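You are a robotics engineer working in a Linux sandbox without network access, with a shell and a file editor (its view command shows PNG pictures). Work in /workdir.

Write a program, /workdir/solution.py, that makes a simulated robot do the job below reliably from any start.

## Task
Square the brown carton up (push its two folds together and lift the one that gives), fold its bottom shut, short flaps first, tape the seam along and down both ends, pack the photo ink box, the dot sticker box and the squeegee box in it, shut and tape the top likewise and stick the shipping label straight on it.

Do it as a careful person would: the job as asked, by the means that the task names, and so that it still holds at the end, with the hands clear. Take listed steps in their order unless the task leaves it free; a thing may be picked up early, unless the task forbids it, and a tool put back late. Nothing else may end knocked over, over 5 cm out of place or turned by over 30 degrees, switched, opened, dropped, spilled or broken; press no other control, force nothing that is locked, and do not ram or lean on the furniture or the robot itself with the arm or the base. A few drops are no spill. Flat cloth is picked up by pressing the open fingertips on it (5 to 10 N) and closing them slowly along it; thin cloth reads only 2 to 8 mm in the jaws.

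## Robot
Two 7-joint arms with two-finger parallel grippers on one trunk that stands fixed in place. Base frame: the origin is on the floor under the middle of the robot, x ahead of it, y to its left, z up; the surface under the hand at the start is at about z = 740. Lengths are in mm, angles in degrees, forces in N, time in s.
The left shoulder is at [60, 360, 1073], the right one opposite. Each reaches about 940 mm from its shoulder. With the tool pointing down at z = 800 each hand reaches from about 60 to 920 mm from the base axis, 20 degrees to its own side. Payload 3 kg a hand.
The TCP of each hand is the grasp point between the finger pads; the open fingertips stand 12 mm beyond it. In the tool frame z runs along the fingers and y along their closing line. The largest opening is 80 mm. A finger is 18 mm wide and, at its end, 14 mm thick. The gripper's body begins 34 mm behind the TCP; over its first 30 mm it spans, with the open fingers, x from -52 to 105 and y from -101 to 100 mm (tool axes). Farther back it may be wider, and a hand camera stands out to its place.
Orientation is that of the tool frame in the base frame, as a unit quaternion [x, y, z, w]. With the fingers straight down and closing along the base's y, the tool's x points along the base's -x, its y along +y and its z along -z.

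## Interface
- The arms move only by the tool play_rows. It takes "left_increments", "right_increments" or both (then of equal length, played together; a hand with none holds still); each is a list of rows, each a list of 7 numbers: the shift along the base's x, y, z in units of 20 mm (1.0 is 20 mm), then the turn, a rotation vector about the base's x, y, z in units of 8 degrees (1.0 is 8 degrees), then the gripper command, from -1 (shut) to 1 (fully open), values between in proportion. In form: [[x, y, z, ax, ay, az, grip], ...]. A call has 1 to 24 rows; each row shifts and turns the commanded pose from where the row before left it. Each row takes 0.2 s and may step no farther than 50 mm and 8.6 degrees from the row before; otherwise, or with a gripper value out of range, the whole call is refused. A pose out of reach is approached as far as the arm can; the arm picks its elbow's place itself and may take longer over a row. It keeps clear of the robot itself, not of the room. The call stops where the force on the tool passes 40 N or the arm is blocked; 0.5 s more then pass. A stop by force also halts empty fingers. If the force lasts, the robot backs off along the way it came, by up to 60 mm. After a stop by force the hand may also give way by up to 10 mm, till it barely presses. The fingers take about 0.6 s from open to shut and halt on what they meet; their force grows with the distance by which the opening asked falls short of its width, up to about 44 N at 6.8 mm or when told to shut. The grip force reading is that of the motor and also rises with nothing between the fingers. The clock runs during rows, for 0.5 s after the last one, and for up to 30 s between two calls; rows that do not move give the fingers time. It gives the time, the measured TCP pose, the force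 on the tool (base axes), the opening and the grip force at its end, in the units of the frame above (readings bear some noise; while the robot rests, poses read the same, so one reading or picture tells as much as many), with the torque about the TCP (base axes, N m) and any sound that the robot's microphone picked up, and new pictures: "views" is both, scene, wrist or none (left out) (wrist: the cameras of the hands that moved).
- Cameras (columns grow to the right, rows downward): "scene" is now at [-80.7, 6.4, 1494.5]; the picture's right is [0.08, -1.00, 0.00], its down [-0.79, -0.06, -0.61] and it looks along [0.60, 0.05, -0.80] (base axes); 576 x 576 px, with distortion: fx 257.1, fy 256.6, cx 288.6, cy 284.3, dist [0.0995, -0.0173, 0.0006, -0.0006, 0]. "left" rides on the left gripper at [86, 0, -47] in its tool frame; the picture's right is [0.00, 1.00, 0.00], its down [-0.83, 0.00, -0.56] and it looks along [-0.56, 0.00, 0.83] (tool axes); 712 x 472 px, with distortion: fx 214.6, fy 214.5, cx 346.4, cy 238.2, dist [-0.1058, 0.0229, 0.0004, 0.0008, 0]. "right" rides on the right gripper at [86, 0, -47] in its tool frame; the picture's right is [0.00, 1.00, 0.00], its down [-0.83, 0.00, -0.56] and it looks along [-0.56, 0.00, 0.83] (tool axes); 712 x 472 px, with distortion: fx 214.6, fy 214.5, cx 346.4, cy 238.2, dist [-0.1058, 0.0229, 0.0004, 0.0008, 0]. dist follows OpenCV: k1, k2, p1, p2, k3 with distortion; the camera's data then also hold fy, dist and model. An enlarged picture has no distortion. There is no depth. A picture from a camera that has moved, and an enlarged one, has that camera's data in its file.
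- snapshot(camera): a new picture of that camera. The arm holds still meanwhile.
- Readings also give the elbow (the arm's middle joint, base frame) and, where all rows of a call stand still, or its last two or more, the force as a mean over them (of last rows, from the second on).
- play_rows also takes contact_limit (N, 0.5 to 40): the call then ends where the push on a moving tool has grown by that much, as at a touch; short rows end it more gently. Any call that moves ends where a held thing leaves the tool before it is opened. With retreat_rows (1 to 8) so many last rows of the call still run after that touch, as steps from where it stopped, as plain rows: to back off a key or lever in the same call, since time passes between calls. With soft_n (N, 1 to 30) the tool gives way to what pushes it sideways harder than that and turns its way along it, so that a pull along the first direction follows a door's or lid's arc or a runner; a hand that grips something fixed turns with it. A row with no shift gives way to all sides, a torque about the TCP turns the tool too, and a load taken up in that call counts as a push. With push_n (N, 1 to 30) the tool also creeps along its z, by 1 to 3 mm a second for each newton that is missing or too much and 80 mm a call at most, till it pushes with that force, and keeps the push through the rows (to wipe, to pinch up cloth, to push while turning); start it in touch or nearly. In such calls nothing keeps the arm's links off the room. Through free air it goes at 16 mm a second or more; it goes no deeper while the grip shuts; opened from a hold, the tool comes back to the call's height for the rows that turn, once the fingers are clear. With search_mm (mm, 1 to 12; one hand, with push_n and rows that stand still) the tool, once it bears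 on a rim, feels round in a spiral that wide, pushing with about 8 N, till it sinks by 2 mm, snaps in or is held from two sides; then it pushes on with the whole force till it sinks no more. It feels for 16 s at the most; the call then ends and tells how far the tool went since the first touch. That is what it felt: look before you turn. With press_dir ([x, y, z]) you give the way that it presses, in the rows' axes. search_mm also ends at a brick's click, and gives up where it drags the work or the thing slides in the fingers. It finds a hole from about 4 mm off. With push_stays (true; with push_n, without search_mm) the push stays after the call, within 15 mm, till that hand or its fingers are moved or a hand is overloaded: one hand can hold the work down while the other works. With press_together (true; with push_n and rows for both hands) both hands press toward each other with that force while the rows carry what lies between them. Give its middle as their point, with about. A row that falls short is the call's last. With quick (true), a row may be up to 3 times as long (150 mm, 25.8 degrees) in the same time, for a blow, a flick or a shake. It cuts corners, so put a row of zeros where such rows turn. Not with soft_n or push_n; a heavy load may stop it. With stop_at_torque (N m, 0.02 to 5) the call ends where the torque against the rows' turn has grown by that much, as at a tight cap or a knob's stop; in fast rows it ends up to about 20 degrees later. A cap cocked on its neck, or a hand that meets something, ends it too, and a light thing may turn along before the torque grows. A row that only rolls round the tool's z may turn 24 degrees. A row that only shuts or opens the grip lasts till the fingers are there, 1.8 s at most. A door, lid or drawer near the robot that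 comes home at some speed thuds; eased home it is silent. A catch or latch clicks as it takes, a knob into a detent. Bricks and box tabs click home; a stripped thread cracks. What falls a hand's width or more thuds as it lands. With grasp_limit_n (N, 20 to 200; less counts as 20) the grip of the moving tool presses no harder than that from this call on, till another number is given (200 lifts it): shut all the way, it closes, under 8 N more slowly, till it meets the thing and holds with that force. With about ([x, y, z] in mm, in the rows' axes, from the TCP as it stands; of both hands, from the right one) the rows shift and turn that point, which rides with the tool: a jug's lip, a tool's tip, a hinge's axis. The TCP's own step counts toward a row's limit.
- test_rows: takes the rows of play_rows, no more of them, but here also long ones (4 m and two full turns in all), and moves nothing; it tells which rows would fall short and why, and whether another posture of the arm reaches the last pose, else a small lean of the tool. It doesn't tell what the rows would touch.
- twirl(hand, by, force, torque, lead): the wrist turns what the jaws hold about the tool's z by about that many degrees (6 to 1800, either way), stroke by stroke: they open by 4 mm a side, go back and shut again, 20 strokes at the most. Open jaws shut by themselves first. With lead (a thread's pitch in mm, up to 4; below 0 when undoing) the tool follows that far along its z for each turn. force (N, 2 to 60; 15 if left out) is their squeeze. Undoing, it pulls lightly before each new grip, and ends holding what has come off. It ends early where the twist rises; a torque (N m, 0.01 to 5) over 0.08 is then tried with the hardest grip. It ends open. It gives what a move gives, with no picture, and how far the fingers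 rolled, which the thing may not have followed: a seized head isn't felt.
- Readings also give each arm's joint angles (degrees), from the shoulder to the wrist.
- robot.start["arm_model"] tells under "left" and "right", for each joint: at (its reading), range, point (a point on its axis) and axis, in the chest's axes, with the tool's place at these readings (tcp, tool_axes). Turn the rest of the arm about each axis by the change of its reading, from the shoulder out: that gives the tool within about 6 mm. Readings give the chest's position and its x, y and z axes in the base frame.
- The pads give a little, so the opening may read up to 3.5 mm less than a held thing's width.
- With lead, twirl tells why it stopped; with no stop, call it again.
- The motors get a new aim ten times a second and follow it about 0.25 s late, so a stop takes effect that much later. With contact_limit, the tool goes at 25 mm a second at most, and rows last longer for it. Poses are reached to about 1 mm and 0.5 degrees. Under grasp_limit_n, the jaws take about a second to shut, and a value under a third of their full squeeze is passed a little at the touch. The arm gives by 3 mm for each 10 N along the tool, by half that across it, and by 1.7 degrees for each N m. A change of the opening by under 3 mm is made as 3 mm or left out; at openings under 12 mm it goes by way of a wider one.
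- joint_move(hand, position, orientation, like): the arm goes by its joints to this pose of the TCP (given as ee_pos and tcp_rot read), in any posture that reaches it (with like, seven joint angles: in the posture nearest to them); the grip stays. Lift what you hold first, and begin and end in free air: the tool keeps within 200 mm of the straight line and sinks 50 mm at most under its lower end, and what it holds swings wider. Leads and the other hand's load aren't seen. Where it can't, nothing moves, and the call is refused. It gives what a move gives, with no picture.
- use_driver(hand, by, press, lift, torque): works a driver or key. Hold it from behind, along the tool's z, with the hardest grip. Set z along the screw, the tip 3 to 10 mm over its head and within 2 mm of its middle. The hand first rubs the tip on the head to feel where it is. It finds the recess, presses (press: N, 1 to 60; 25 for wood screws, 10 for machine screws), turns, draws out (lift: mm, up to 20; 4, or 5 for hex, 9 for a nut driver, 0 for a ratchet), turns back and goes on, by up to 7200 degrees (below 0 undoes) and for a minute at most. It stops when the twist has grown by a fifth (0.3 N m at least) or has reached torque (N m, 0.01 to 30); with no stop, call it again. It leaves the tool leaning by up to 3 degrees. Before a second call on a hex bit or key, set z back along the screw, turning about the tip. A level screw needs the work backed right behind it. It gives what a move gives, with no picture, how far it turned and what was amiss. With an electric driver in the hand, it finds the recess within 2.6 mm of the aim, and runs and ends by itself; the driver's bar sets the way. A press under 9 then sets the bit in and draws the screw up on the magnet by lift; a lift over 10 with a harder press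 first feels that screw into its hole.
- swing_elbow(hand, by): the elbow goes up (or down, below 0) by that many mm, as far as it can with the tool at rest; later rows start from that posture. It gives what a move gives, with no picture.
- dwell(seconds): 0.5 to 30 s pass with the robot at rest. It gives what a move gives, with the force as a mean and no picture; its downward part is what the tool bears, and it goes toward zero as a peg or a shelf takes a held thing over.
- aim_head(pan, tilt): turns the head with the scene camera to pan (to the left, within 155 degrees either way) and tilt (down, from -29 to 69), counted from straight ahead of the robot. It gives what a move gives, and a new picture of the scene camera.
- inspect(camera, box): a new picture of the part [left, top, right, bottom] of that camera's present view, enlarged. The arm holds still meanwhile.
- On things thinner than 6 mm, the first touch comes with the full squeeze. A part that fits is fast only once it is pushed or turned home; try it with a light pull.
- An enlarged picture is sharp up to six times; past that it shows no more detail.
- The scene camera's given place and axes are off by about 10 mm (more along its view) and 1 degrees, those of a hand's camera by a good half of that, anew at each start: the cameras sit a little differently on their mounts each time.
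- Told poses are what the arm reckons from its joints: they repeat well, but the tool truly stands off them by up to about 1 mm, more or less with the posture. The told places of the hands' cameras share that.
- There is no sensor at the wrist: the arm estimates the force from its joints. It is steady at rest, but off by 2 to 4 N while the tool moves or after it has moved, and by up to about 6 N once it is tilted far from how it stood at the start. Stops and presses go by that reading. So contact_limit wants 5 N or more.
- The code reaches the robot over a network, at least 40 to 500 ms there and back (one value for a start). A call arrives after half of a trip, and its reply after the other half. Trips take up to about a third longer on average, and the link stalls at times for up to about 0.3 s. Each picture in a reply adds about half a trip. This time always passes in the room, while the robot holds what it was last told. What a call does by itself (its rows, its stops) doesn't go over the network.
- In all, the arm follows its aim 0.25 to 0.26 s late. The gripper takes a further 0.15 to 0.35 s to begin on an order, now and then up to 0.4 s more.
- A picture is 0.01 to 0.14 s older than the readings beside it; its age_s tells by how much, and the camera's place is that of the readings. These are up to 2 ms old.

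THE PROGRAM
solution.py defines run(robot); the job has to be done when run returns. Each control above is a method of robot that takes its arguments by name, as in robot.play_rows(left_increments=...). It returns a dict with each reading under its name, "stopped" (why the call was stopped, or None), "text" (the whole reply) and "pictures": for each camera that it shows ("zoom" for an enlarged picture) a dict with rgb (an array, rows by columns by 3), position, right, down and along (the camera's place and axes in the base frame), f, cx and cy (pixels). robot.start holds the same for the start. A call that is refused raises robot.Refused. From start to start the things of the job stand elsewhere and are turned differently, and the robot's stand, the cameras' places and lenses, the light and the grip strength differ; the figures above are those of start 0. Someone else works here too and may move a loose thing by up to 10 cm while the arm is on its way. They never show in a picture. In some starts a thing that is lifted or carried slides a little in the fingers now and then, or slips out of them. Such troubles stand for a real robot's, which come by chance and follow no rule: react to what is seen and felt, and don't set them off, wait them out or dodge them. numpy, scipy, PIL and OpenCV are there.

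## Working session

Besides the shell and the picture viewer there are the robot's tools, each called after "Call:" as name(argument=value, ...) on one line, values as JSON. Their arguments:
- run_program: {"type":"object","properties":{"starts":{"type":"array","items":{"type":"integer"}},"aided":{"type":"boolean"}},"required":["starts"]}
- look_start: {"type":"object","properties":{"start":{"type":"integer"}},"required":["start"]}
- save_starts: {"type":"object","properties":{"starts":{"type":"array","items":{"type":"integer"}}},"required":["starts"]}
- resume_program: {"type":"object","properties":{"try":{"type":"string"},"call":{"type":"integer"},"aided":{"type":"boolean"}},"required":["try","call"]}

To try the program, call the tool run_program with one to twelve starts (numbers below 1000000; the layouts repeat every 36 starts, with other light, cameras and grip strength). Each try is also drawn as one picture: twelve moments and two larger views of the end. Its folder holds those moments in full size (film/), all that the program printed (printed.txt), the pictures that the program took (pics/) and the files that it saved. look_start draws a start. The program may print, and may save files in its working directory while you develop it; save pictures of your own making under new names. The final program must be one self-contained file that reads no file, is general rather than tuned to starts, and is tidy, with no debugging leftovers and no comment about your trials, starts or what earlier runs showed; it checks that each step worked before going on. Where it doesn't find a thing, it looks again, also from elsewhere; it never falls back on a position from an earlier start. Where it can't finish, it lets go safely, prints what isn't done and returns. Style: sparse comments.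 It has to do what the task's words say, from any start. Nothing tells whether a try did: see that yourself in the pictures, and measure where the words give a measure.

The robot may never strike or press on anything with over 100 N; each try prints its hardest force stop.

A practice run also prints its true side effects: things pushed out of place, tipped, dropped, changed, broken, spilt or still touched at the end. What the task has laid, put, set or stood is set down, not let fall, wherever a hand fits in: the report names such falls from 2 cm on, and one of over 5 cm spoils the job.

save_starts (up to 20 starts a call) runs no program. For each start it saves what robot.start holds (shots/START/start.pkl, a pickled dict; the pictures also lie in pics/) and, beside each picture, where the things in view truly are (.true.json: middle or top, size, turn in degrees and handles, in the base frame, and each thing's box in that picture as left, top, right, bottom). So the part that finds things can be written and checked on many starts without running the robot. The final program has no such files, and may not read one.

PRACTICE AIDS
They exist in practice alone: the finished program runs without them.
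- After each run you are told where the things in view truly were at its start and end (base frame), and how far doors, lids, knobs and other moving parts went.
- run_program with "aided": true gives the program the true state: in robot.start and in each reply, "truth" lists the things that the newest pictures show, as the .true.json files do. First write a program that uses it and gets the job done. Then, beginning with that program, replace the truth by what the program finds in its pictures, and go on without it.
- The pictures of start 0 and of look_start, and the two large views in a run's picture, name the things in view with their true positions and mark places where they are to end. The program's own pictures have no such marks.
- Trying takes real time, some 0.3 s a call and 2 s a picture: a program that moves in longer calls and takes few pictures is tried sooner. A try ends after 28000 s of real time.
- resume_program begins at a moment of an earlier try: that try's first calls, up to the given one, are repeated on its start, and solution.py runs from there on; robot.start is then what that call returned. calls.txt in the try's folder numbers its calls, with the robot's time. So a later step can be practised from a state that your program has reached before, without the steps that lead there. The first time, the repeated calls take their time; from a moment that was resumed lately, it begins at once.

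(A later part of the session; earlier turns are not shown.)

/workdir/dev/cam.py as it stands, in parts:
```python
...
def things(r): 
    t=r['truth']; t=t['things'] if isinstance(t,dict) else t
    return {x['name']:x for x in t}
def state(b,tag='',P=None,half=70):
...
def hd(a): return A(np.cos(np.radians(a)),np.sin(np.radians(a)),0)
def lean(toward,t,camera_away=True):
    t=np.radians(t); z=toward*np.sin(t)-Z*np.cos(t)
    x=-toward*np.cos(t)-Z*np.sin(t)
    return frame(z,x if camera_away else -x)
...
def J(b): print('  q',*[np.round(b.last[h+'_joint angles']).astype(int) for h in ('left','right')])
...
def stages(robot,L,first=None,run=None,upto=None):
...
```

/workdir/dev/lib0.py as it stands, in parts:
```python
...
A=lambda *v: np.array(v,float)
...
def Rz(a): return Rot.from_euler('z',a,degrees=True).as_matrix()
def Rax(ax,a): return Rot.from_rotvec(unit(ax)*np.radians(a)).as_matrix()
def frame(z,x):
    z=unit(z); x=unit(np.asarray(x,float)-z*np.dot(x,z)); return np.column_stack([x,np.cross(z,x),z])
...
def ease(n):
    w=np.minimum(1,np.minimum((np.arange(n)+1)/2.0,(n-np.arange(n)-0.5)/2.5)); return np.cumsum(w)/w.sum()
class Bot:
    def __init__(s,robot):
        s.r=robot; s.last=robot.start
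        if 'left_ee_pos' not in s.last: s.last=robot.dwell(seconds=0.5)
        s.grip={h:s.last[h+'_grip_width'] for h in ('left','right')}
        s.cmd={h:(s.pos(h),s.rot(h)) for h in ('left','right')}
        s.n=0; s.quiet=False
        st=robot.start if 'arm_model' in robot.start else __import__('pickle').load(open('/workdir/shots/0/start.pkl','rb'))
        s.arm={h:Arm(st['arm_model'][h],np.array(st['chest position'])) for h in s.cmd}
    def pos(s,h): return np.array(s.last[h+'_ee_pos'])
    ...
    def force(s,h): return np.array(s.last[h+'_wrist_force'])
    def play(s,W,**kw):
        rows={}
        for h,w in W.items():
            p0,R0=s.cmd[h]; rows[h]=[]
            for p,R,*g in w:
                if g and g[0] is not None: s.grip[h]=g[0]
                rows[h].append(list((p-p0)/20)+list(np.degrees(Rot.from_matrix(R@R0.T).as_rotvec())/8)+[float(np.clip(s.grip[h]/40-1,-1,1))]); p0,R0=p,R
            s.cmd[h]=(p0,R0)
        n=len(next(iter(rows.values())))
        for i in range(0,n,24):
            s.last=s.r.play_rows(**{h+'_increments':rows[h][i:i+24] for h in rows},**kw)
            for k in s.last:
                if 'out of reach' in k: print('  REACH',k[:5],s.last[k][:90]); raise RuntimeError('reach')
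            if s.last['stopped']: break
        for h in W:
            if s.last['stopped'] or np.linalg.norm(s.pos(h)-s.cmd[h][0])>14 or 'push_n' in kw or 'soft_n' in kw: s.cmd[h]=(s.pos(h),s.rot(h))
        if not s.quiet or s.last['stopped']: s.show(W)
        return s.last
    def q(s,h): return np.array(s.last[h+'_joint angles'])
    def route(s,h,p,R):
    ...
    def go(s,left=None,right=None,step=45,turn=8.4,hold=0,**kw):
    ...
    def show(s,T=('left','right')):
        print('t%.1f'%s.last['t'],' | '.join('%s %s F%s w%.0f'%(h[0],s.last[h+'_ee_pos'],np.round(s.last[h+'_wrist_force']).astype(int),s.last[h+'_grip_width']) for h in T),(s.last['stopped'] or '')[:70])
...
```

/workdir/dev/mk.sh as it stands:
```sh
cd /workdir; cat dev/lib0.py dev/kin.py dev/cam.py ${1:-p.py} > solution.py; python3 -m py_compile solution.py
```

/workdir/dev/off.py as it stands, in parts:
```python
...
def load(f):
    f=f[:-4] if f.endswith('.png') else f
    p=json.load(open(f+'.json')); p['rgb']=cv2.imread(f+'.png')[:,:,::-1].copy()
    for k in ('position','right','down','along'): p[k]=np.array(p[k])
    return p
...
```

View /workdir/start0/pics/000_scene.png

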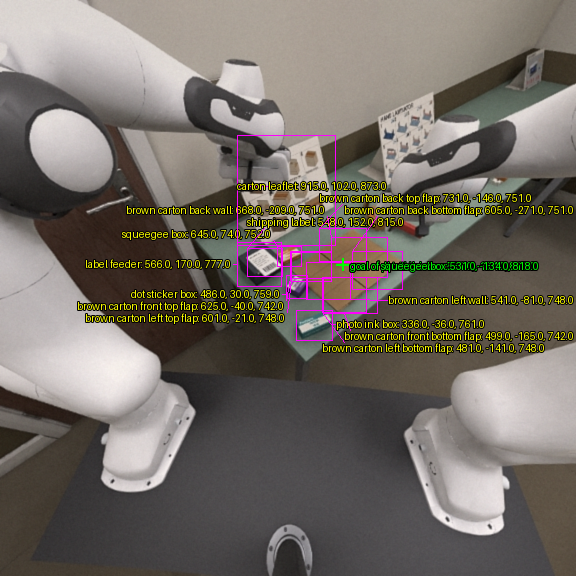

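```bash
cd /workdir; ls runs runs/011*/ runs/011*/pics; cat runs/011*/printed.txt; python3 -c "
import json
for t in json.load(open('shots/1/pics/000_scene.true.json'))['things']: print({k:v for k,v in t.items() if k!='box'})
"
```

```text
runs:
002_start1
004_start0
005_start0
006_start0
007_start1
008_start1
009_start1
010_start1
011_start1
012_start1
013_start1

runs/011_start1/:
calls.txt
drag.pkl
film
film.png
opening.pkl
pics
printed.txt
solution.py
stand.pkl

runs/011_start1/pics:
000_left.json
000_left.png
000_right.json
000_right.png
000_scene.json
000_scene.png
006_zoom.json
006_zoom.png
016_zoom.json
016_zoom.png
018_zoom.json
018_zoom.png
022_zoom.json
022_zoom.png
031_zoom.json
031_zoom.png
035_zoom.json
035_zoom.png
037_zoom.json
037_zoom.png
041_zoom.json
041_zoom.png
t4.3 l [523.4, -205.7, 790.0] F[-1  3  0] w0 | r [695.3, -377.3, 790.8] F[ 0 -1  0] w0 
t6.1 l [522.7, -206.2, 762.9] F[0 1 6] w0 | r [696.5, -377.4, 763.8] F[-3  0 10] w0 
t8.1 l [506.8, -273.2, 763.0] F[1 5 7] w0 | r [680.2, -444.3, 763.8] F[ 2  5 10] w0 
t9.6 l [505.3, -273.6, 789.2] F[-2  1 -3] w0 | r [678.2, -446.2, 791.2] F[0 1 1] w0 
dragged [547.0, -311.0, 742.0] -45.0 0 kbf0 ktf0 kw178 fbf0 ftf0 lbf0 ltf0 lw2
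[ 544.41125497 -312.49242405  740.        ]
== drag call 5 real 12
t11.6 l [456.6, -225.1, 780.3] F[-1  1 -1] w50 | r [737.8, -506.0, 780.5] F[1 2 0] w50 
t13.4 l [458.2, -226.6, 753.8] F[ 0  1 -2] w50 | r [738.5, -505.9, 755.7] F[1 2 2] w50 
t15.0 l [463.4, -231.6, 753.5] F[2 2 0] w50 | r [731.9, -499.8, 756.4] F[0 1 1] w50 
t16.8 r [730.1, -499.5, 762.0] F[ 4 -2  1] w50 
t19.6 r [727.6, -497.8, 773.7] F[ 10 -10   0] w50 
160.44128846566844 10.84955656186692
t22.0 r [697.7, -467.0, 860.4] F[ 5 -4  4] w50 
a45 [545.0, -310.0, 742.0] -45.0 0 kbf0 ktf0 kw132 fbf0 ftf0 lbf0 ltf0 lw47 rbf0 rw47
t25.2 r [616.4, -384.7, 903.5] F[ 0  0 -2] w50 | l [461.5, -231.0, 796.8] F[-1  8 17] w50 
a90 [562.0, -327.0, 773.0] -45.0 13 kbf0 ktf0 kw62 fbf0 ftf0 lbf0 ltf0 lw117 rbf0
t28.0 r [703.4, -470.5, 846.7] F[0 3 0] w50 
t30.0 l [440.1, -210.5, 916.5] F[ 0  2 -1] w50 | r [737.8, -504.1, 897.2] F[0 2 0] w50 
rel [535.0, -303.0, 742.0] -45.0 0 kbf0 ktf0 kw129 fbf0 ftf0 lbf0 ltf0 lw50 rbf0
== opening call 17 real 43
t33.6 l [429.8, 199.3, 1049.5] F[ 2  1 -1] w50 
t37.0 r [439.9, -465.5, 891.8] F[-2  2  2] w49 
  q [-94.  27.  44. 151.  79.  73. -79.]
t38.4 r [460.7, -443.8, 862.2] F[-1  2  1] w39 
t40.3 r [489.4, -415.6, 862.5] F[-1  0  0] w39 
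t42.1 r [489.4, -415.6, 862.5] F[-1  1 -1] w0 
t43.7 r [489.5, -415.3, 902.2] F[0 3 0] w0 
lifted [598.0, -188.0, 742.0] -97.0 0 kbf0 ktf0 kw144 fbf0 ftf0 lbf0 ltf0 lw36 rbf-1
t47.5 r [524.8, -380.1, 1032.6] F[1 1 0] w0 
t50.2 r [615.4, -350.2, 1002.2] F[-1  0  2] w0 
  q [ 21 -29   1 153   6  46 -26] [-102  -57   87  117   59   78   68]
hang [598.0, -188.0, 742.0] -97.0 0 kbf0 ktf0 kw144 fbf0 ftf0 lbf0 ltf0 lw36
t52.4 r [615.5, -350.5, 978.2] F[0 1 1] w0 
down [598.0, -188.0, 742.0] -97.0 0 kbf0 ktf0 kw144 fbf0 ftf0 lbf0 ltf0 lw36
t54.9 r [615.5, -350.3, 978.3] F[0 1 1] w40 
t56.3 r [615.1, -350.3, 1048.7] F[0 1 0] w40 
stood [598.0, -188.0, 742.0] -97.0 0 kbf0 ktf0 kw144 fbf0 ftf0 lbf0 ltf0 lw36
[ 558.55339059 -333.70562748  740.        ]
== stand call 32 real 80
{'name': 'brown carton', 'centre': [562.0, -244.0, 742.0], 'size': [210.0, 101.0, 4.0], 'yaw': -45.0, 'tilt': 0, 'foot_top_z': [740.0, 743.0]}
{'name': 'photo ink box', 'centre': [346.0, -192.0, 761.0], 'size': [105.0, 42.0, 42.0], 'yaw': -134.0, 'tilt': 0, 'foot_top_z': [740.0, 782.0]}
{'name': 'brown carton inside', 'top': [531.0, -275.0, 818.0], 'size': [198.0, 138.0], 'yaw': -45.0}
{'name': 'dot sticker box', 'centre': [436.0, -50.0, 759.0], 'size': [58.0, 56.0, 38.0], 'yaw': -100.0, 'tilt': 0, 'foot_top_z': [740.0, 778.0]}
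{'name': 'squeegee box', 'centre': [716.0, -85.0, 752.0], 'size': [90.0, 54.0, 24.0], 'yaw': 94.0, 'tilt': 0, 'foot_top_z': [740.0, 764.0]}
{'name': 'shipping label', 'centre': [548.0, 11.0, 815.0], 'size': [76.0, 114.0, 0.0], 'yaw': -45.0, 'tilt': 0, 'foot_top_z': [814.0, 816.0]}
{'name': 'label feeder', 'centre': [566.0, 29.0, 777.0], 'size': [120.0, 118.0, 75.0], 'yaw': -45.0, 'tilt': 0, 'foot_top_z': [740.0, 815.0]}
{'name': 'brown carton back bottom flap', 'centre': [605.0, -413.0, 751.0], 'handles': [[608.0, -458.0, 751.0]], 'moves': 'turns', 'axis': [0.71, -0.71, 0.0], 'pivot': [632.0, -386.0, 751.0], 'now': 0.0, 'shut_open': [90.0, 0.0]}
{'name': 'brown carton front bottom flap', 'centre': [499.0, -307.0, 742.0], 'handles': [[454.0, -304.0, 742.0]], 'moves': 'turns', 'axis': [-0.71, 0.71, 0.0], 'pivot': [526.0, -280.0, 742.0], 'now': 0.0, 'shut_open': [90.0, 0.0]}
{'name': 'brown carton left bottom flap', 'centre': [481.0, -283.0, 748.0], 'handles': [[477.0, -321.0, 749.0]], 'moves': 'turns', 'axis': [0.71, -0.71, 0.03], 'pivot': [508.0, -256.0, 748.0], 'now': 0.0, 'shut_open': [90.0, 0.0]}
{'name': 'brown carton left top flap', 'centre': [601.0, -163.0, 748.0], 'handles': [[622.0, -142.0, 748.0]], 'moves': 'turns', 'axis': [-0.71, 0.71, -0.03], 'pivot': [574.0, -190.0, 748.0], 'now': 0.0, 'shut_open': [90.0, 0.0]}
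{'name': 'brown carton back wall', 'centre': [668.0, -350.0, 751.0], 'moves': 'turns', 'axis': [-0.71, -0.71, 0.0], 'pivot': [742.0, -424.0, 749.0], 'now': 178.0, 'shut_open': [90.0, 0.0]}
{'name': 'brown carton front top flap', 'centre': [625.0, -181.0, 742.0], 'handles': [[646.0, -160.0, 742.0]], 'moves': 'turns', 'axis': [0.71, -0.71, 0.0], 'pivot': [598.0, -208.0, 742.0], 'now': 0.0, 'shut_open': [90.0, 0.0]}
{'name': 'light switch rocker', 'centre': [872.0, 165.0, 1193.0], 'handles': [[873.0, 166.0, 1173.0]], 'moves': 'turns', 'axis': [0.71, -0.71, 0.0], 'pivot': [873.0, 166.0, 1193.0], 'now': 7.0, 'shut_open': [-7.0, 7.0]}
{'name': 'brown carton left wall', 'centre': [541.0, -223.0, 748.0], 'moves': 'turns', 'axis': [-0.71, -0.71, 0.0], 'pivot': [594.0, -276.0, 749.0], 'now': 2.0, 'shut_open': [90.0, 0.0]}
{'name': 'carton leaflet', 'centre': [915.0, -40.0, 873.0], 'size': [420.0, 193.0, 265.0], 'yaw': -45.0, 'tilt': 0, 'foot_top_z': [740.0, 1005.0]}
```

```bash
cd /workdir; cat > p.py <<'EOF'
def drag(b,S):
    T=things(b.r.start); S['O']=O=A(205,-164,740)
    C=A(*T['brown carton']['centre'][:2],740); y0=T['brown carton']['yaw']
    C1=O+U*345+V*135
    def hands(C,y,z):
        u=hd(y); return dict(left=(C-u*55+Z*z,lean(u,15),0),right=(C+u*190+Z*z,lean(-u,0,False),0))
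    b.quiet=True
    b.go(**hands(C,y0,50)); b.go(**hands(C,y0,20),step=10)
    b.go(**hands(C1,-45,20),step=20)
    b.go(**hands(C1,-45,50)); S['C']=C1
    state(b,'dragged',C1); print(C1)
def opening(b,S):
    C=S['C']; u=U
    sn=lambda a:np.sin(np.radians(a)); cs=lambda a:np.cos(np.radians(a))
    def L(x,t,z=0):
        R=lean(u,t); return (C+u*(x-105)+Z*(1.5+18*sn(t)+z)-12*R[:,2]+9*R[:,0],R,50)
    RR=lean(-u,-3,False)
    def Rt(x,a,z=0): return (C+u*(x+105+150*cs(a)+9)+Z*(3.5+150*sn(a)+5.5+z),RR,50)
    b.quiet=True
    b.go(left=L(-9,4,25),right=Rt(12,2,25))
    b.go(left=L(-9,4),right=Rt(12,2),step=10)
    b.quiet=False
    b.go(left=L(0,4),right=Rt(1,2),step=5)
    b.go(right=Rt(-5,2),step=3)
    b.play({'right':[Rt(-5+2*k,2+18*k) for k in np.arange(1,9)/8]})
    state(b,'a20',C+u*75)
    def both(a):
        x=80*np.clip((a-20)/70,0,1)**1.3; t=4+34*np.clip((a-45)/45,0,1)
        return L(x,t),Rt(x-3*np.clip((35-a)/15,0,1),a,-8*np.clip((a-45)/45,0,1))
    w=[both(a) for a in 20+72*ease(14)]
    b.play({'left':[x[0] for x in w],'right':[x[1] for x in w]})
    state(b,'a90',C+u*75)
    b.play({'right':[Rt(80,a,-8) for a in 92-62*ease(10)]})
    b.go(right=(b.pos('right')+u*20+Z*100,),left=(b.pos('left')-u*40+Z*120,lean(u,10)))
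    S['T']=state(b,'rel',C+u*75)
def stand(b,S):
    T=S['T']; f=T['brown carton back bottom flap']; al=T['brown carton left wall']['now']
    C=A(*T['brown carton']['centre'][:2],740); u=hd(T['brown carton']['yaw']); v=np.cross(Z,u)
    off=150*np.cos(np.radians(al)); hgt=150*np.sin(np.radians(al))
    p=C+u*(off/2)-v*102+Z*(f['centre'][2]-740)
    R=frame(v,-u)
    b.quiet=True
    b.go(left=(A(430,200,1050),),right=(p-v*140+u*60+Z*160,lean(v,0)@Rz(90))); J(b)
    b.go(right=(p-v*70+Z*10,R,60)); J(b)
    b.go(right=(p,R),step=20)
    b.quiet=False
    b.go(right=(None,None,0),hold=2)
    b.go(right=(p+Z*120,R))
    state(b,'lifted',C+Z*150)
    Q=Rax(u,-90); rel=-v*102+Z*(hgt/2+1.75)   # TCP from the carton's middle
    W=S['O']+U*400+V*150; S['W']=W
    b.go(right=(W+Z*170+Q@rel,Q@R)); J(b)
    state(b,'hang',W+Z*100)
    b.go(right=(W+Z*126+Q@rel,Q@R),step=15)
    S['T']=state(b,'down',W+Z*100); print(W)
    for n,t in S['T'].items():
        if 'brown' in n: print(n,t.get('centre'),t.get('now'),t.get('pivot'))
def run(robot):
    stages(robot,[drag,opening,stand])
EOF
sh dev/mk.sh
```

```text
(no output)
```

Call:
run_program(starts=[1], aided=true)

```text
start 1: the program crashed; ended at 20 s after 14 calls; force stops 1, the hardest at 47 N; side effects: none; picture: runs/014_start1/film.png
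truly, at the start (base frame, mm): brown carton middle [562.0, -244.0, 742.0], turned -45.0 degrees; photo ink box middle [346.0, -192.0, 761.0], turned -134.0 degrees; brown carton inside top [531.0, -275.0, 818.0], turned -45.0 degrees; dot sticker box middle [436.0, -50.0, 759.0], turned -100.0 degrees; squeegee box middle [716.0, -85.0, 752.0], turned 94.0 degrees; shipping label middle [548.0, 11.0, 815.0], turned -45.0 degrees; label feeder middle [566.0, 29.0, 777.0], turned -45.0 degrees; brown carton back bottom flap middle [605.0, -413.0, 751.0], turned to 0.0 degrees (shut 90.0, open 0.0); brown carton front bottom flap middle [499.0, -307.0, 742.0], turned to 0.0 degrees (shut 90.0, open 0.0); brown carton left bottom flap middle [481.0, -283.0, 748.0], turned to 0.0 degrees (shut 90.0, open 0.0); brown carton left top flap middle [601.0, -163.0, 748.0], turned to 0.0 degrees (shut 90.0, open 0.0); brown carton back wall middle [668.0, -350.0, 751.0], turned to 178.0 degrees (shut 90.0, open 0.0); brown carton front top flap middle [625.0, -181.0, 742.0], turned to 0.0 degrees (shut 90.0, open 0.0); light switch rocker middle [872.0, 165.0, 1193.0], turned to 7.0 degrees (shut -7.0, open 7.0); brown carton left wall middle [541.0, -223.0, 748.0], turned to 2.0 degrees (shut 90.0, open 0.0); carton leaflet middle [915.0, -40.0, 873.0], turned -45.0 degrees
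truly, at the end (base frame, mm): brown carton middle [550.0, -318.0, 742.0], turned -45.0 degrees; photo ink box middle [346.0, -192.0, 761.0], turned -134.0 degrees; brown carton inside top [518.0, -350.0, 818.0], turned -45.0 degrees; dot sticker box middle [436.0, -50.0, 759.0], turned -100.0 degrees; squeegee box middle [716.0, -85.0, 752.0], turned 94.0 degrees; shipping label middle [548.0, 11.0, 815.0], turned -45.0 degrees; brown carton left wall middle [528.0, -297.0, 748.0], turned to 2.0 degrees (shut 90.0, open 0.0); brown carton left bottom flap middle [468.0, -357.0, 748.0], turned to 0.1 degrees (shut 90.0, open 0.0); brown carton left top flap middle [589.0, -237.0, 748.0], turned to 0.1 degrees (shut 90.0, open 0.0); brown carton back wall middle [655.0, -425.0, 751.0], turned to 178.0 degrees (shut 90.0, open 0.0); brown carton front bottom flap middle [487.0, -381.0, 742.0], turned to 0.2 degrees (shut 90.0, open 0.0); brown carton front top flap middle [613.0, -256.0, 742.0], turned to 0.3 degrees (shut 90.0, open 0.0); brown carton back bottom flap middle [592.0, -487.0, 751.0], turned to 0.3 degrees (shut 90.0, open 0.0); brown carton back top flap middle [718.0, -362.0, 751.0], turned to 0.3 degrees (shut 90.0, open 0.0); red tape gun middle [874.0, -480.0, 769.0], turned 50.0 degrees; label feeder middle [566.0, 29.0, 777.0], turned -45.0 degrees
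truly, parts that move: brown carton back bottom flap turns from 90 (shut) to 0 (open) degrees: 0 at the start, 0 to 0.3 on the way, 0.3 at the end; brown carton front bottom flap turns from 90 (shut) to 0 (open) degrees: 0 at the start, 0 to 0.2 on the way, 0.2 at the end; brown carton left bottom flap turns from 90 (shut) to 0 (open) degrees: 0 at the start, 0 to 0.1 on the way, 0.1 at the end; brown carton left top flap turns from 90 (shut) to 0 (open) degrees: 0 at the start, 0 to 0.1 on the way, 0.1 at the end; brown carton back wall turns from 90 (shut) to 0 (open) degrees: 178 at the start, 178 to 178 on the way, 178 at the end; brown carton front top flap turns from 90 (shut) to 0 (open) degrees: 0 at the start, 0 to 0.3 on the way, 0.3 at the end; light switch rocker turns from -7 (shut) to 7 (open) degrees: 7 at the start, 7 to 7 on the way, 7 at the end; brown carton left wall turns from 90 (shut) to 0 (open) degrees: 2 at the start, 2 to 2.1 on the way, 2 at the end
dragged [545.0, -311.0, 742.0] -45.0 0 kbf0 ktf0 kw178 fbf0 ftf0 lbf0 ltf0 lw2
[ 544.41125497 -312.49242405  740.        ]
== drag call 5 real 13
t13.3 l [463.5, -231.2, 753.4] F[ 0  2 -2] w50 | r [731.0, -499.8, 754.3] F[2 2 1] w50 
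t14.7 r [728.3, -497.8, 754.9] F[ 5 -2  0] w50 
t17.2 r [724.5, -494.5, 802.7] F[ 7 -7  2] w50 
a20 [543.0, -308.0, 756.0] -45.0 8 kbf0 ktf0 kw178 fbf0 ftf0 lbf0 ltf0 lw2
t19.6 l [466.1, -237.6, 753.2] F[-3  2  2] w50 | r [721.8, -494.7, 857.7] F[ 1 -3  0] w50 stopped in row 6 (left hand): the force on the tool passed its limit a
a90 [550.0, -318.0, 742.0] -45.0 0 kbf0 ktf0 kw178 fbf0 ftf0 lbf0 ltf0 lw2
Traceback (most recent call last):
  File "solution.py", line 238, in run
    stages(robot,[drag,opening,stand])
    ~~~~~~^^^^^^^^^^^^^^^^^^^^^^^^^^^^
  File "solution.py", line 176, in stages
    if f(b,S) is False: break
       ~^^^^^
  File "solution.py", line 212, in opening
    b.play({'right':[Rt(80,a,-8) for a in 92-62*ease(10)]})
    ~~~~~~^^^^^^^^^^^^^^^^^^^^^^^^^^^^^^^^^^^^^^^^^^^^^^^^^
  File "solution.py", line 36, in play
    s.last=s.r.play_rows(**{h+'_increments':rows[h][i:i+24] for h in rows},**kw)
           ~~~~~~~~~~~~~^^^^^^^^^^^^^^^^^^^^^^^^^^^^^^^^^^^^^^^^^^^^^^^^^^^^^^^^
  File "solution.py", line 161, in g
    x=f(**kw); s.n+=1
Refused: row 1 steps farther than a row can; nothing moved
```

```bash
cd /workdir; cp p.py p_old.py; python3 - <<'EOF'
s=open('p.py').read()
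i=s.index('def opening'); j=s.index('def stand')
new='''def opening(b,S):
    C=S['C']; u=U
    sn=lambda a:np.sin(np.radians(a)); cs=lambda a:np.cos(np.radians(a))
    def L(x,t,z=0):
        R=lean(u,t); return (C+u*(x-105)+Z*(18*sn(t)+z)-12*R[:,2]+9*R[:,0],R,50)
    def Rt(x,z,t): return (C+u*(x+255+9)+Z*(14.2+z),lean(-u,t,False),50)
    def rep(tag):
        T=things(b.r.snapshot(camera='scene')); c=T['brown carton']
        print(tag,'tilt',c['tilt'],'al',T['brown carton left wall']['now'],*['%s u%.1f z%.1f F%.0f,%.0f'%(h[0],(b.pos(h)-C)@u,b.pos(h)[2]-740,b.force(h)@u,b.force(h)[2]) for h in ('left','right')])
        return T['brown carton left wall']['now']
    b.quiet=True
    for tl,zl,tr in [(11,0,-3),(6,0.5,-2),(11,0,5),(0,1.5,10)]:
        b.go(left=L(-12,tl,25),right=Rt(12,25,tr))
        b.go(left=L(-12,tl,zl),right=Rt(12,0,tr),step=10)
        b.go(left=L(0,tl,zl),right=Rt(0,0,tr),step=6)
        b.go(left=L(6,tl,zl),right=Rt(-9,0,tr),step=3)
        print('cfg',tl,zl,tr); rep('sq')
        for z in (12,24,36,50):
            b.go(right=Rt(-9-z*z/720,z,tr),step=4)
            if rep(z)>8 or b.last['stopped']: break
        b.go(left=L(0,tl,zl),right=Rt(0,0,tr),step=10)
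        b.go(left=L(-12,tl,zl+5),right=Rt(12,5,tr),step=10); rep('free')
    return False
'''
open('p.py','w').write(s[:i]+new+s[j:].replace("stages(robot,[drag,opening,stand])","stages(robot,[drag,opening,stand],first='drag',run='014_start1')"))
EOF
sh dev/mk.sh
```

```text
(no output)
```

Call:
resume_program(try="014_start1", call=5, aided=true)

```text
start 1: the program ran to its end; ended at 80 s after 56 calls; force stops 2, the hardest at 40 N; side effects: none; picture: runs/015_start1/film.png
truly, at the start (base frame, mm): brown carton middle [562.0, -244.0, 742.0], turned -45.0 degrees; photo ink box middle [346.0, -192.0, 761.0], turned -134.0 degrees; brown carton inside top [531.0, -275.0, 818.0], turned -45.0 degrees; dot sticker box middle [436.0, -50.0, 759.0], turned -100.0 degrees; squeegee box middle [716.0, -85.0, 752.0], turned 94.0 degrees; shipping label middle [548.0, 11.0, 815.0], turned -45.0 degrees; label feeder middle [566.0, 29.0, 777.0], turned -45.0 degrees; brown carton back bottom flap middle [605.0, -413.0, 751.0], turned to 0.0 degrees (shut 90.0, open 0.0); brown carton front bottom flap middle [499.0, -307.0, 742.0], turned to 0.0 degrees (shut 90.0, open 0.0); brown carton left bottom flap middle [481.0, -283.0, 748.0], turned to 0.0 degrees (shut 90.0, open 0.0); brown carton left top flap middle [601.0, -163.0, 748.0], turned to 0.0 degrees (shut 90.0, open 0.0); brown carton back wall middle [668.0, -350.0, 751.0], turned to 178.0 degrees (shut 90.0, open 0.0); brown carton front top flap middle [625.0, -181.0, 742.0], turned to 0.0 degrees (shut 90.0, open 0.0); light switch rocker middle [872.0, 165.0, 1193.0], turned to 7.0 degrees (shut -7.0, open 7.0); brown carton left wall middle [541.0, -223.0, 748.0],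 turned to 2.0 degrees (shut 90.0, open 0.0); carton leaflet middle [915.0, -40.0, 873.0], turned -45.0 degrees
truly, at the end (base frame, mm): brown carton middle [545.0, -311.0, 742.0], turned -45.0 degrees; photo ink box middle [346.0, -192.0, 761.0], turned -134.0 degrees; brown carton inside top [514.0, -342.0, 818.0], turned -45.0 degrees; dot sticker box middle [436.0, -50.0, 759.0], turned -100.0 degrees; squeegee box middle [716.0, -85.0, 752.0], turned 94.0 degrees; shipping label middle [548.0, 11.0, 815.0], turned -45.0 degrees; brown carton left wall middle [524.0, -289.0, 748.0], turned to 2.0 degrees (shut 90.0, open 0.0); brown carton left bottom flap middle [464.0, -349.0, 748.0], turned to 0.0 degrees (shut 90.0, open 0.0); brown carton back wall middle [652.0, -416.0, 751.0], turned to 178.0 degrees (shut 90.0, open 0.0); brown carton left top flap middle [584.0, -229.0, 748.0], turned to 0.0 degrees (shut 90.0, open 0.0); brown carton front bottom flap middle [483.0, -373.0, 742.0], turned to 0.1 degrees (shut 90.0, open 0.0); brown carton back bottom flap middle [589.0, -479.0, 751.0], turned to 0.0 degrees (shut 90.0, open 0.0); red tape gun middle [874.0, -480.0, 769.0], turned 50.0 degrees; brown carton front top flap middle [608.0, -248.0, 742.0], turned to 0.1 degrees (shut 90.0, open 0.0); brown carton back top flap middle [714.0, -353.0, 751.0], turned to 0.0 degrees (shut 90.0, open 0.0); grey pressure roller middle [984.0, -637.0, 765.0], turned 45.0 degrees
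truly, parts that move: brown carton back bottom flap turns from 90 (shut) to 0 (open) degrees: 0 at the start, 0 to 0 on the way, 0 at the end; brown carton front bottom flap turns from 90 (shut) to 0 (open) degrees: 0 at the start, 0 to 0.1 on the way, 0.1 at the end; brown carton left bottom flap turns from 90 (shut) to 0 (open) degrees: 0 at the start, 0 to 0 on the way, 0 at the end; brown carton left top flap turns from 90 (shut) to 0 (open) degrees: 0 at the start, 0 to 0 on the way, 0 at the end; brown carton back wall turns from 90 (shut) to 0 (open) degrees: 178 at the start, 167.8 to 178 on the way, 178 at the end; brown carton front top flap turns from 90 (shut) to 0 (open) degrees: 0 at the start, 0 to 0.1 on the way, 0.1 at the end; light switch rocker turns from -7 (shut) to 7 (open) degrees: 7 at the start, 7 to 7 on the way, 7 at the end; brown carton left wall turns from 90 (shut) to 0 (open) degrees: 2 at the start, 2 to 12.2 on the way, 2 at the end
t13.1 l [455.2, -224.4, 753.9] F[ 0  2 -1] w50 | r [736.1, -504.8, 754.3] F[1 2 1] w50 stopped in row 3 (left hand): the force on the tool passed its limit a
cfg 11 0 -3
sq tilt 0 al 3.4 l u-115.0 z13.9 F-19,6 r u262.8 z18.3 F17,1
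12 tilt 0 al 7.8 l u-114.8 z13.9 F-19,6 r u261.8 z29.6 F15,2
24 tilt 0 al 12.2 l u-114.6 z13.9 F-17,5 r u260.3 z41.0 F14,1
free tilt 0 al 2.0 l u-128.5 z18.3 F0,-2 r u276.0 z18.8 F-1,1
cfg 6 0.5 -2
sq tilt 0 al 3.1 l u-114.4 z13.2 F-20,5 r u262.9 z16.8 F18,1
12 tilt 0 al 7.7 l u-114.5 z13.2 F-19,4 r u261.9 z29.1 F16,1
24 tilt 0 al 12.2 l u-114.3 z13.2 F-19,5 r u260.4 z40.6 F14,2
free tilt 0 al 2.0 l u-127.1 z18.4 F-1,-2 r u276.5 z18.7 F-0,2
t43.8 l [458.0, -225.4, 754.0] F[0 1 1] w50 | r [735.3, -504.3, 753.9] F[0 2 0] w50 stopped in row 3 (left hand): the force on the tool passed its limit a
cfg 11 0 5
sq tilt 0 al 2.0 l u-116.1 z13.7 F-21,6 r u263.0 z17.9 F19,-1
12 tilt 2 al 2.0 l u-116.1 z13.7 F-21,6 r u262.6 z29.6 F18,0
24 tilt 4 al 2.0 l u-116.1 z13.7 F-21,6 r u262.0 z41.5 F16,2
36 tilt 6 al 2.0 l u-116.0 z13.7 F-21,6 r u260.9 z53.9 F15,2
50 tilt 9 al 2.0 l u-116.0 z13.7 F-21,6 r u258.9 z68.4 F15,2
free tilt 0 al 2.0 l u-128.5 z18.3 F-0,-1 r u276.8 z18.7 F-1,0
cfg 0 1.5 10
sq tilt 0 al 2.0 l u-114.0 z13.4 F-21,5 r u264.2 z17.8 F19,-0
12 tilt 2 al 2.0 l u-113.9 z13.3 F-21,5 r u263.8 z30.0 F17,0
24 tilt 4 al 2.0 l u-113.9 z13.2 F-21,5 r u263.1 z42.3 F18,1
36 tilt 6 al 2.0 l u-113.9 z13.2 F-21,5 r u261.9 z54.4 F17,2
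50 tilt 9 al 2.0 l u-113.8 z13.1 F-20,4 r u260.2 z68.6 F17,2
free tilt 0 al 2.0 l u-127.0 z18.0 F0,-1 r u277.0 z18.8 F0,-2
```

```bash
cd /workdir; cp p_old.py p.py; python3 - <<'EOF'
s=open('p.py').read()
i=s.index('def opening'); j=s.index('def stand')
new='''sn=lambda a:np.sin(np.radians(a)); cs=lambda a:np.cos(np.radians(a))
def opening(b,S):
    C=S['C']; u=U
    def L(x,t,z=0):
        R=lean(u,t); return (C+u*(x-105)+Z*(1.3+18*sn(t)+z)-12*R[:,2]+9*R[:,0],R,50)
    RR=lean(-u,-4,False)
    def Rt(x,a,z=0): return (C+u*(x+105+150*cs(a)+9)+Z*(3.5+150*sn(a)+5.5+z),RR,50)
    def both(a):
        x=80*np.clip((a-25)/65,0,1)**1.3; t=6+32*np.clip((a-45)/45,0,1); sq=np.interp(a,[8,25,40],[9,3,0])
        return L(x+sq*0.8,t,np.interp(a,[30,50],[0,2])),Rt(x-sq*1.2,a,-8*np.clip((a-45)/45,0,1))
    def run(al):
        w=[both(a) for a in al]; b.play({'left':[x[0] for x in w],'right':[x[1] for x in w]})
    b.quiet=True
    b.go(left=L(-12,6,25),right=Rt(12,2,25))
    b.go(left=L(-12,6,1),right=Rt(12,2),step=10)
    b.go(left=L(0,6),right=Rt(0,2),step=6)
    b.quiet=False
    b.go(*both(2),step=3)
    run(np.linspace(2,25,11)[1:])
    state(b,'a25',C+u*75)
    run(25+67*ease(14))
    state(b,'a90',C+u*75)
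    b.play({'right':[Rt(80,a,-8) for a in 92-62*ease(10)]})
    b.go(right=(b.pos('right')+u*20+Z*100,),left=(b.pos('left')-u*40+Z*120,lean(u,10)))
    S['T']=state(b,'rel',C+u*75)
'''
open('p.py','w').write(s[:i]+new+s[j:].replace("stages(robot,[drag,opening,stand])","stages(robot,[drag,opening,stand],first='drag',run='014_start1')"))
EOF
sh dev/mk.sh; python3 -c "
import json
print({json.load(open(f'shots/{s}/pics/000_scene.true.json'))['things'][0].get('foot_top_z',[0])[0] for s in range(36)})"
```

```text
{740.0}
```

Call:
resume_program(try="014_start1", call=5, aided=true)

```text
start 1: the program crashed; ended at 21 s after 9 calls; force stops 1, the hardest at 40 N; side effects: order right is still touched; order left is still touched; picture: runs/016_start1/film.png
truly, at the start (base frame, mm): brown carton middle [562.0, -244.0, 742.0], turned -45.0 degrees; photo ink box middle [346.0, -192.0, 761.0], turned -134.0 degrees; brown carton inside top [531.0, -275.0, 818.0], turned -45.0 degrees; dot sticker box middle [436.0, -50.0, 759.0], turned -100.0 degrees; squeegee box middle [716.0, -85.0, 752.0], turned 94.0 degrees; shipping label middle [548.0, 11.0, 815.0], turned -45.0 degrees; label feeder middle [566.0, 29.0, 777.0], turned -45.0 degrees; brown carton back bottom flap middle [605.0, -413.0, 751.0], turned to 0.0 degrees (shut 90.0, open 0.0); brown carton front bottom flap middle [499.0, -307.0, 742.0], turned to 0.0 degrees (shut 90.0, open 0.0); brown carton left bottom flap middle [481.0, -283.0, 748.0], turned to 0.0 degrees (shut 90.0, open 0.0); brown carton left top flap middle [601.0, -163.0, 748.0], turned to 0.0 degrees (shut 90.0, open 0.0); brown carton back wall middle [668.0, -350.0, 751.0], turned to 178.0 degrees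 (shut 90.0, open 0.0); brown carton front top flap middle [625.0, -181.0, 742.0], turned to 0.0 degrees (shut 90.0, open 0.0); light switch rocker middle [872.0, 165.0, 1193.0], turned to 7.0 degrees (shut -7.0, open 7.0); brown carton left wall middle [541.0, -223.0, 748.0], turned to 2.0 degrees (shut 90.0, open 0.0); carton leaflet middle [915.0, -40.0, 873.0], turned -45.0 degrees
truly, at the end (base frame, mm): brown carton middle [549.0, -314.0, 747.0], turned -45.0 degrees; photo ink box middle [346.0, -192.0, 761.0], turned -134.0 degrees; brown carton inside top [514.0, -343.0, 824.0], turned -45.0 degrees; dot sticker box middle [436.0, -50.0, 759.0], turned -100.0 degrees; squeegee box middle [716.0, -85.0, 752.0], turned 94.0 degrees; shipping label middle [548.0, 11.0, 815.0], turned -45.0 degrees; brown carton left wall middle [519.0, -284.0, 785.0], turned to 29.0 degrees (shut 90.0, open 0.0); brown carton left bottom flap middle [459.0, -344.0, 785.0], turned to 0.0 degrees (shut 90.0, open 0.0); brown carton back wall middle [638.0, -404.0, 830.0], turned to 151.0 degrees (shut 90.0, open 0.0); brown carton left top flap middle [579.0, -224.0, 785.0], turned to 0.0 degrees (shut 90.0, open 0.0); brown carton right bottom flap middle [608.0, -494.0, 792.0], turned to -0.0 degrees (shut 90.0, open 0.0); brown carton back bottom flap middle [576.0, -467.0, 830.0], turned to 0.0 degrees (shut 90.0, open 0.0); brown carton front bottom flap middle [486.0, -377.0, 747.0], turned to 0.1 degrees (shut 90.0, open 0.0); brown carton back top flap middle [701.0, -341.0, 830.0], turned to 0.0 degrees (shut 90.0, open 0.0); brown carton front top flap middle [611.0, -251.0, 747.0], turned to 0.1 degrees (shut 90.0, open 0.0); red tape gun middle [874.0, -480.0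, 769.0], turned 50.0 degrees
truly, parts that move: brown carton back bottom flap turns from 90 (shut) to 0 (open) degrees: 0 at the start, 0 to 0 on the way, 0 at the end; brown carton front bottom flap turns from 90 (shut) to 0 (open) degrees: 0 at the start, 0 to 0.1 on the way, 0.1 at the end; brown carton left bottom flap turns from 90 (shut) to 0 (open) degrees: 0 at the start, 0 to 0 on the way, 0 at the end; brown carton left top flap turns from 90 (shut) to 0 (open) degrees: 0 at the start, 0 to 0 on the way, 0 at the end; brown carton back wall turns from 90 (shut) to 0 (open) degrees: 178 at the start, 151 to 178 on the way, 151 at the end; brown carton front top flap turns from 90 (shut) to 0 (open) degrees: 0 at the start, 0 to 0.1 on the way, 0.1 at the end; light switch rocker turns from -7 (shut) to 7 (open) degrees: 7 at the start, 7 to 7 on the way, 7 at the end; brown carton left wall turns from 90 (shut) to 0 (open) degrees: 2 at the start, 2 to 29 on the way, 29 at the end
t15.2 l [463.0, -232.2, 753.2] F[-13  19   5] w50 | r [728.4, -499.9, 758.8] F[ 17 -15   1] w50 
t18.0 l [462.6, -231.7, 753.2] F[-5  5 -1] w50 | r [720.3, -489.3, 814.3] F[ 6 -4  1] w50 
a25 [546.0, -311.0, 742.0] -45.0 0 kbf0 ktf0 kw154 fbf0 ftf0 lbf0 ltf0 lw25 rbf0
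t20.0 l [465.2, -234.1, 752.9] F[-5  4  2] w50 | r [717.8, -486.5, 839.9] F[ 2 -2  2] w50 stopped in row 4 (left hand): the force on the tool passed its limit a
a90 [549.0, -314.0, 747.0] -45.0 3 kbf0 ktf0 kw151 fbf0 ftf0 lbf0 ltf0 lw29 rbf0
Traceback (most recent call last):
  File "solution.py", line 239, in run
    stages(robot,[drag,opening,stand],first='drag',run='014_start1')
    ~~~~~~^^^^^^^^^^^^^^^^^^^^^^^^^^^^^^^^^^^^^^^^^^^^^^^^^^^^^^^^^^
  File "solution.py", line 176, in stages
    if f(b,S) is False: break
       ~^^^^^
  File "solution.py", line 213, in opening
    b.play({'right':[Rt(80,a,-8) for a in 92-62*ease(10)]})
    ~~~~~~^^^^^^^^^^^^^^^^^^^^^^^^^^^^^^^^^^^^^^^^^^^^^^^^^
  File "solution.py", line 36, in play
    s.last=s.r.play_rows(**{h+'_increments':rows[h][i:i+24] for h in rows},**kw)
           ~~~~~~~~~~~~~^^^^^^^^^^^^^^^^^^^^^^^^^^^^^^^^^^^^^^^^^^^^^^^^^^^^^^^^
  File "solution.py", line 161, in g
    x=f(**kw); s.n+=1
Refused: row 1 steps farther than a row can; nothing moved
```

```bash
cd /workdir; python3 - <<'EOF'
s=open('p.py').read()
s=s.replace("Z*(1.3+18*sn(t)+z)","Z*(2.2+18*sn(t)+z)").replace("np.interp(a,[30,50],[0,2])","np.interp(a,[10,30],[0,2.5])")
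open('p.py','w').write(s)
s=open('dev/lib0.py').read()
s=s.replace("        if not s.quiet or s.last['stopped']: s.show(W)\n","        if not s.quiet or s.last['stopped']: s.show(W)\n        if s.last['stopped'] and s.strict and 'contact_limit' not in kw: raise RuntimeError('stop')\n").replace("s.n=0; s.quiet=False","s.n=0; s.quiet=False; s.strict=True")
open('dev/lib0.py','w').write(s)
s=open('dev/cam.py').read()
s=s.replace("        if f(b,S) is False: break\n","        try:\n            if f(b,S) is False: break\n        except RuntimeError as e:\n            import traceback; print('ABORT',e,[x.line[:90] for x in traceback.extract_tb(e.__traceback__) if x.name==f.__name__]); J(b); state(b,'abort',S.get('W',S['C'])+Z*100); break\n")
open('dev/cam.py','w').write(s)
EOF
sh dev/mk.sh
```

```text
(no output)
```

Call:
resume_program(try="014_start1", call=5, aided=true)

```text
start 1: the program ran to its end; ended at 47 s after 21 calls; force stops 0; side effects: order back bottom is still touched; picture: runs/017_start1/film.png
truly, at the start (base frame, mm): brown carton middle [562.0, -244.0, 742.0], turned -45.0 degrees; photo ink box middle [346.0, -192.0, 761.0], turned -134.0 degrees; brown carton inside top [531.0, -275.0, 818.0], turned -45.0 degrees; dot sticker box middle [436.0, -50.0, 759.0], turned -100.0 degrees; squeegee box middle [716.0, -85.0, 752.0], turned 94.0 degrees; shipping label middle [548.0, 11.0, 815.0], turned -45.0 degrees; label feeder middle [566.0, 29.0, 777.0], turned -45.0 degrees; brown carton back bottom flap middle [605.0, -413.0, 751.0], turned to 0.0 degrees (shut 90.0, open 0.0); brown carton front bottom flap middle [499.0, -307.0, 742.0], turned to 0.0 degrees (shut 90.0, open 0.0); brown carton left bottom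 flap middle [481.0, -283.0, 748.0], turned to 0.0 degrees (shut 90.0, open 0.0); brown carton left top flap middle [601.0, -163.0, 748.0], turned to 0.0 degrees (shut 90.0, open 0.0); brown carton back wall middle [668.0, -350.0, 751.0], turned to 178.0 degrees (shut 90.0, open 0.0); brown carton front top flap middle [625.0, -181.0, 742.0], turned to 0.0 degrees (shut 90.0, open 0.0); light switch rocker middle [872.0, 165.0, 1193.0], turned to 7.0 degrees (shut -7.0, open 7.0); brown carton left wall middle [541.0, -223.0, 748.0], turned to 2.0 degrees (shut 90.0, open 0.0); carton leaflet middle [915.0, -40.0, 873.0], turned -45.0 degrees
truly, at the end (base frame, mm): brown carton middle [517.0, -354.0, 867.0], turned -45.0 degrees; photo ink box middle [346.0, -192.0, 761.0], turned -134.0 degrees; brown carton inside top [571.0, -300.0, 911.0], turned -45.0 degrees; dot sticker box middle [436.0, -50.0, 759.0], turned -100.0 degrees; squeegee box middle [716.0, -85.0, 752.0], turned 94.0 degrees; shipping label middle [548.0, 11.0, 815.0], turned -45.0 degrees; brown carton back bottom flap middle [669.0, -345.0, 955.0], turned to 0.1 degrees (shut 90.0, open 0.0); brown carton left bottom flap middle [519.0, -274.0, 952.0], turned to 0.0 degrees (shut 90.0, open 0.0); brown carton back wall middle [669.0, -345.0, 867.0], turned to 132.4 degrees (shut 90.0, open 0.0); brown carton front bottom flap middle [517.0, -355.0, 955.0], turned to 0.1 degrees (shut 90.0, open 0.0); brown carton right bottom flap middle [667.0, -426.0, 951.0], turned to -0.0 degrees (shut 90.0, open 0.0); brown carton left wall middle [518.0, -274.0, 867.0], turned to 47.6 degrees (shut 90.0, open 0.0); brown carton right wall middle [668.0, -426.0, 866.0], turned to 47.6 degrees (shut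 90.0, open 0.0); brown carton back top flap middle [669.0, -344.0, 778.0], turned to 0.0 degrees (shut 90.0, open 0.0); brown carton left top flap middle [518.0, -273.0, 782.0], turned to 0.0 degrees (shut 90.0, open 0.0); brown carton right top flap middle [667.0, -425.0, 782.0], turned to -0.0 degrees (shut 90.0, open 0.0)
truly, parts that move: brown carton back bottom flap turns from 90 (shut) to 0 (open) degrees: 0 at the start, -2.1 to 1.3 on the way, 0.1 at the end; brown carton front bottom flap turns from 90 (shut) to 0 (open) degrees: 0 at the start, 0 to 0.1 on the way, 0.1 at the end; brown carton left bottom flap turns from 90 (shut) to 0 (open) degrees: 0 at the start, 0 to 0 on the way, 0 at the end; brown carton left top flap turns from 90 (shut) to 0 (open) degrees: 0 at the start, 0 to 0 on the way, 0 at the end; brown carton back wall turns from 90 (shut) to 0 (open) degrees: 178 at the start, 79.2 to 178 on the way, 132.4 at the end; brown carton front top flap turns from 90 (shut) to 0 (open) degrees: 0 at the start, 0 to 0.3 on the way, 0.3 at the end; light switch rocker turns from -7 (shut) to 7 (open) degrees: 7 at the start, 7 to 7 on the way, 7 at the end; brown carton left wall turns from 90 (shut) to 0 (open) degrees: 2 at the start, 2 to 100.8 on the way, 47.6 at the end
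t15.2 l [462.9, -232.0, 753.3] F[-13  18   4] w50 | r [728.1, -499.9, 758.9] F[ 16 -15   1] w50 
t18.0 l [462.2, -230.6, 753.7] F[-3  7 -4] w50 | r [720.5, -489.2, 813.9] F[ 5 -4  1] w50 
a25 [545.0, -310.0, 743.0] -45.0 0 kbf0 ktf0 kw155 fbf0 ftf0 lbf0 ltf0 lw24 rbf0
t22.0 l [515.5, -284.8, 760.8] F[-4  6 -1] w50 | r [678.0, -446.9, 891.8] F[ 3 -3  1] w50 
a90 [608.0, -374.0, 750.0] -45.0 4 kbf0 ktf0 kw79 fbf0 ftf0 lbf0 ltf0 lw100 rbf0
t25.3 r [773.1, -541.8, 816.3] F[ 0  1 -1] w50 
t27.4 l [486.5, -256.0, 879.7] F[0 2 1] w50 | r [786.9, -556.1, 916.7] F[ 1 -1  1] w50 
rel [600.0, -367.0, 742.0] -45.0 0 kbf0 ktf0 kw138 fbf0 lbf0 ltf0 lw41 rbf0 rw41
== opening call 16 real 46
  q [ 20 -29   2 154   7  46 -28] [-24   0  -6 129   0  51  15]
  q [ 20 -29   2 154   7  46 -28] [-44  34  -1 132  90  91 -76]
t38.6 r [567.2, -479.3, 844.3] F[-2  2  1] w3 
t40.5 r [567.2, -479.0, 964.9] F[-1  1 -1] w3 
lifted [616.0, -388.0, 837.0] -45.0 2 kbf1 ktf0 kw125 fbf0 ftf0 lbf0 ltf0 lw55 rbf0 rw55
t44.3 r [629.9, -305.5, 1011.8] F[1 1 0] w3 
  q [ 20 -29   2 154   7  46 -28] [-13   8  19 118  -3  54  53]
hang [518.0, -354.0, 904.0] -45.0 87 kbf-2 ktf0 kw131 fbf0 lbf0 ltf0 lw48 rbf0 rtf0 rw48
t46.6 r [630.1, -305.2, 969.4] F[0 2 4] w3 
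down [517.0, -354.0, 867.0] -45.0 90 kbf0 ktf0 kw132 fbf0 lbf0 ltf0 lw47 rbf0 rtf0 rw47
[ 593.90872965 -340.7766953   740.        ]
brown carton [517.0, -354.0, 867.0] None None
brown carton inside None None None
brown carton back bottom flap [669.0, -345.0, 955.0] 0.1 [669.0, -345.0, 917.0]
brown carton left bottom flap [519.0, -274.0, 952.0] 0.0 [518.0, -274.0, 913.0]
brown carton back wall [669.0, -345.0, 867.0] 132.4 [742.0, -420.0, 866.0]
brown carton front bottom flap [517.0, -355.0, 955.0] 0.1 [517.0, -355.0, 917.0]
brown carton right bottom flap [667.0, -426.0, 951.0] -0.0 [667.0, -426.0, 913.0]
brown carton left wall [518.0, -274.0, 867.0] 47.6 [593.0, -272.0, 867.0]
brown carton right wall [668.0, -426.0, 866.0] 47.6 [592.0, -427.0, 866.0]
brown carton back top flap [669.0, -344.0, 778.0] 0.0 [669.0, -345.0, 816.0]
brown carton left top flap [518.0, -273.0, 782.0] 0.0 [518.0, -273.0, 820.0]
brown carton right top flap [667.0, -425.0, 782.0] -0.0 [667.0, -425.0, 820.0]
== stand call 26 real 78
```

```bash
cd /workdir; python3 - <<'EOF'
s=open('p.py').read()
j=s.index('def run(robot)')
new='''def pinch(W,a,yaw=-45,z=0,g=0,t=15):
    u=hd(yaw); v=np.cross(Z,u); d=75*cs(a)*u+(75*sn(a)+1.75)*v
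    return dict(left=(W-d-u*85+Z*(238+z),lean(u,t),g),right=(W+d+u*85+Z*(238+z),lean(-u,t),g))
def shear(b,W,a0,a1,**k):
    w=[pinch(W,a,**k) for a in a0+(a1-a0)*ease(int(abs(a1-a0)/7)+3)]
    b.play({h:[x[h] for x in w] for h in ('left','right')})
def grab(b,S):
    W=S['W']; b.quiet=True
    b.go(right=(None,None,50),hold=2)
    b.go(right=(b.pos('right')+Z*70,))
    T=state(b,'free',W+Z*100); a=T['brown carton left wall']['now']
    b.go(**pinch(W,a,z=55,g=60)); J(b)
    b.go(**pinch(W,a,g=60),step=25)
    b.go(**pinch(W,a),hold=2); S['a']=a
    state(b,'pinched',W+Z*100)
def law(b,S):
    W=S['W']; a=S['a']
    for a1,wait in [(90,0),(115,0),(115,20),(135,0)]:
        b.quiet=False
        shear(b,W,a,a1)
        b.quiet=True
        if wait: b.r.dwell(seconds=wait)
        state(b,'at %d'%a1,W+Z*100)
        a=a1-50
        shear(b,W,a1,a)
        b.go(**pinch(W,a,g=60),hold=6)
        T=state(b,'free',W+Z*100); a=T['brown carton left wall']['now']
        b.go(**pinch(W,a,g=60))
        b.go(**pinch(W,a),hold=2)
    S['a']=a
def run(robot):
    stages(robot,[drag,opening,stand,grab,law],first='stand',run='017_start1')
'''
open('p.py','w').write(s[:j]+new)
EOF
sh dev/mk.sh; cat runs/017_start1/calls.txt | tail -8
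```

```text
19 36.6 s play_rows
20 38.6 s play_rows
21 40.5 s play_rows
22 40.8 s inspect
23 44.3 s play_rows
24 44.7 s inspect
25 46.6 s play_rows
26 46.9 s inspect
```

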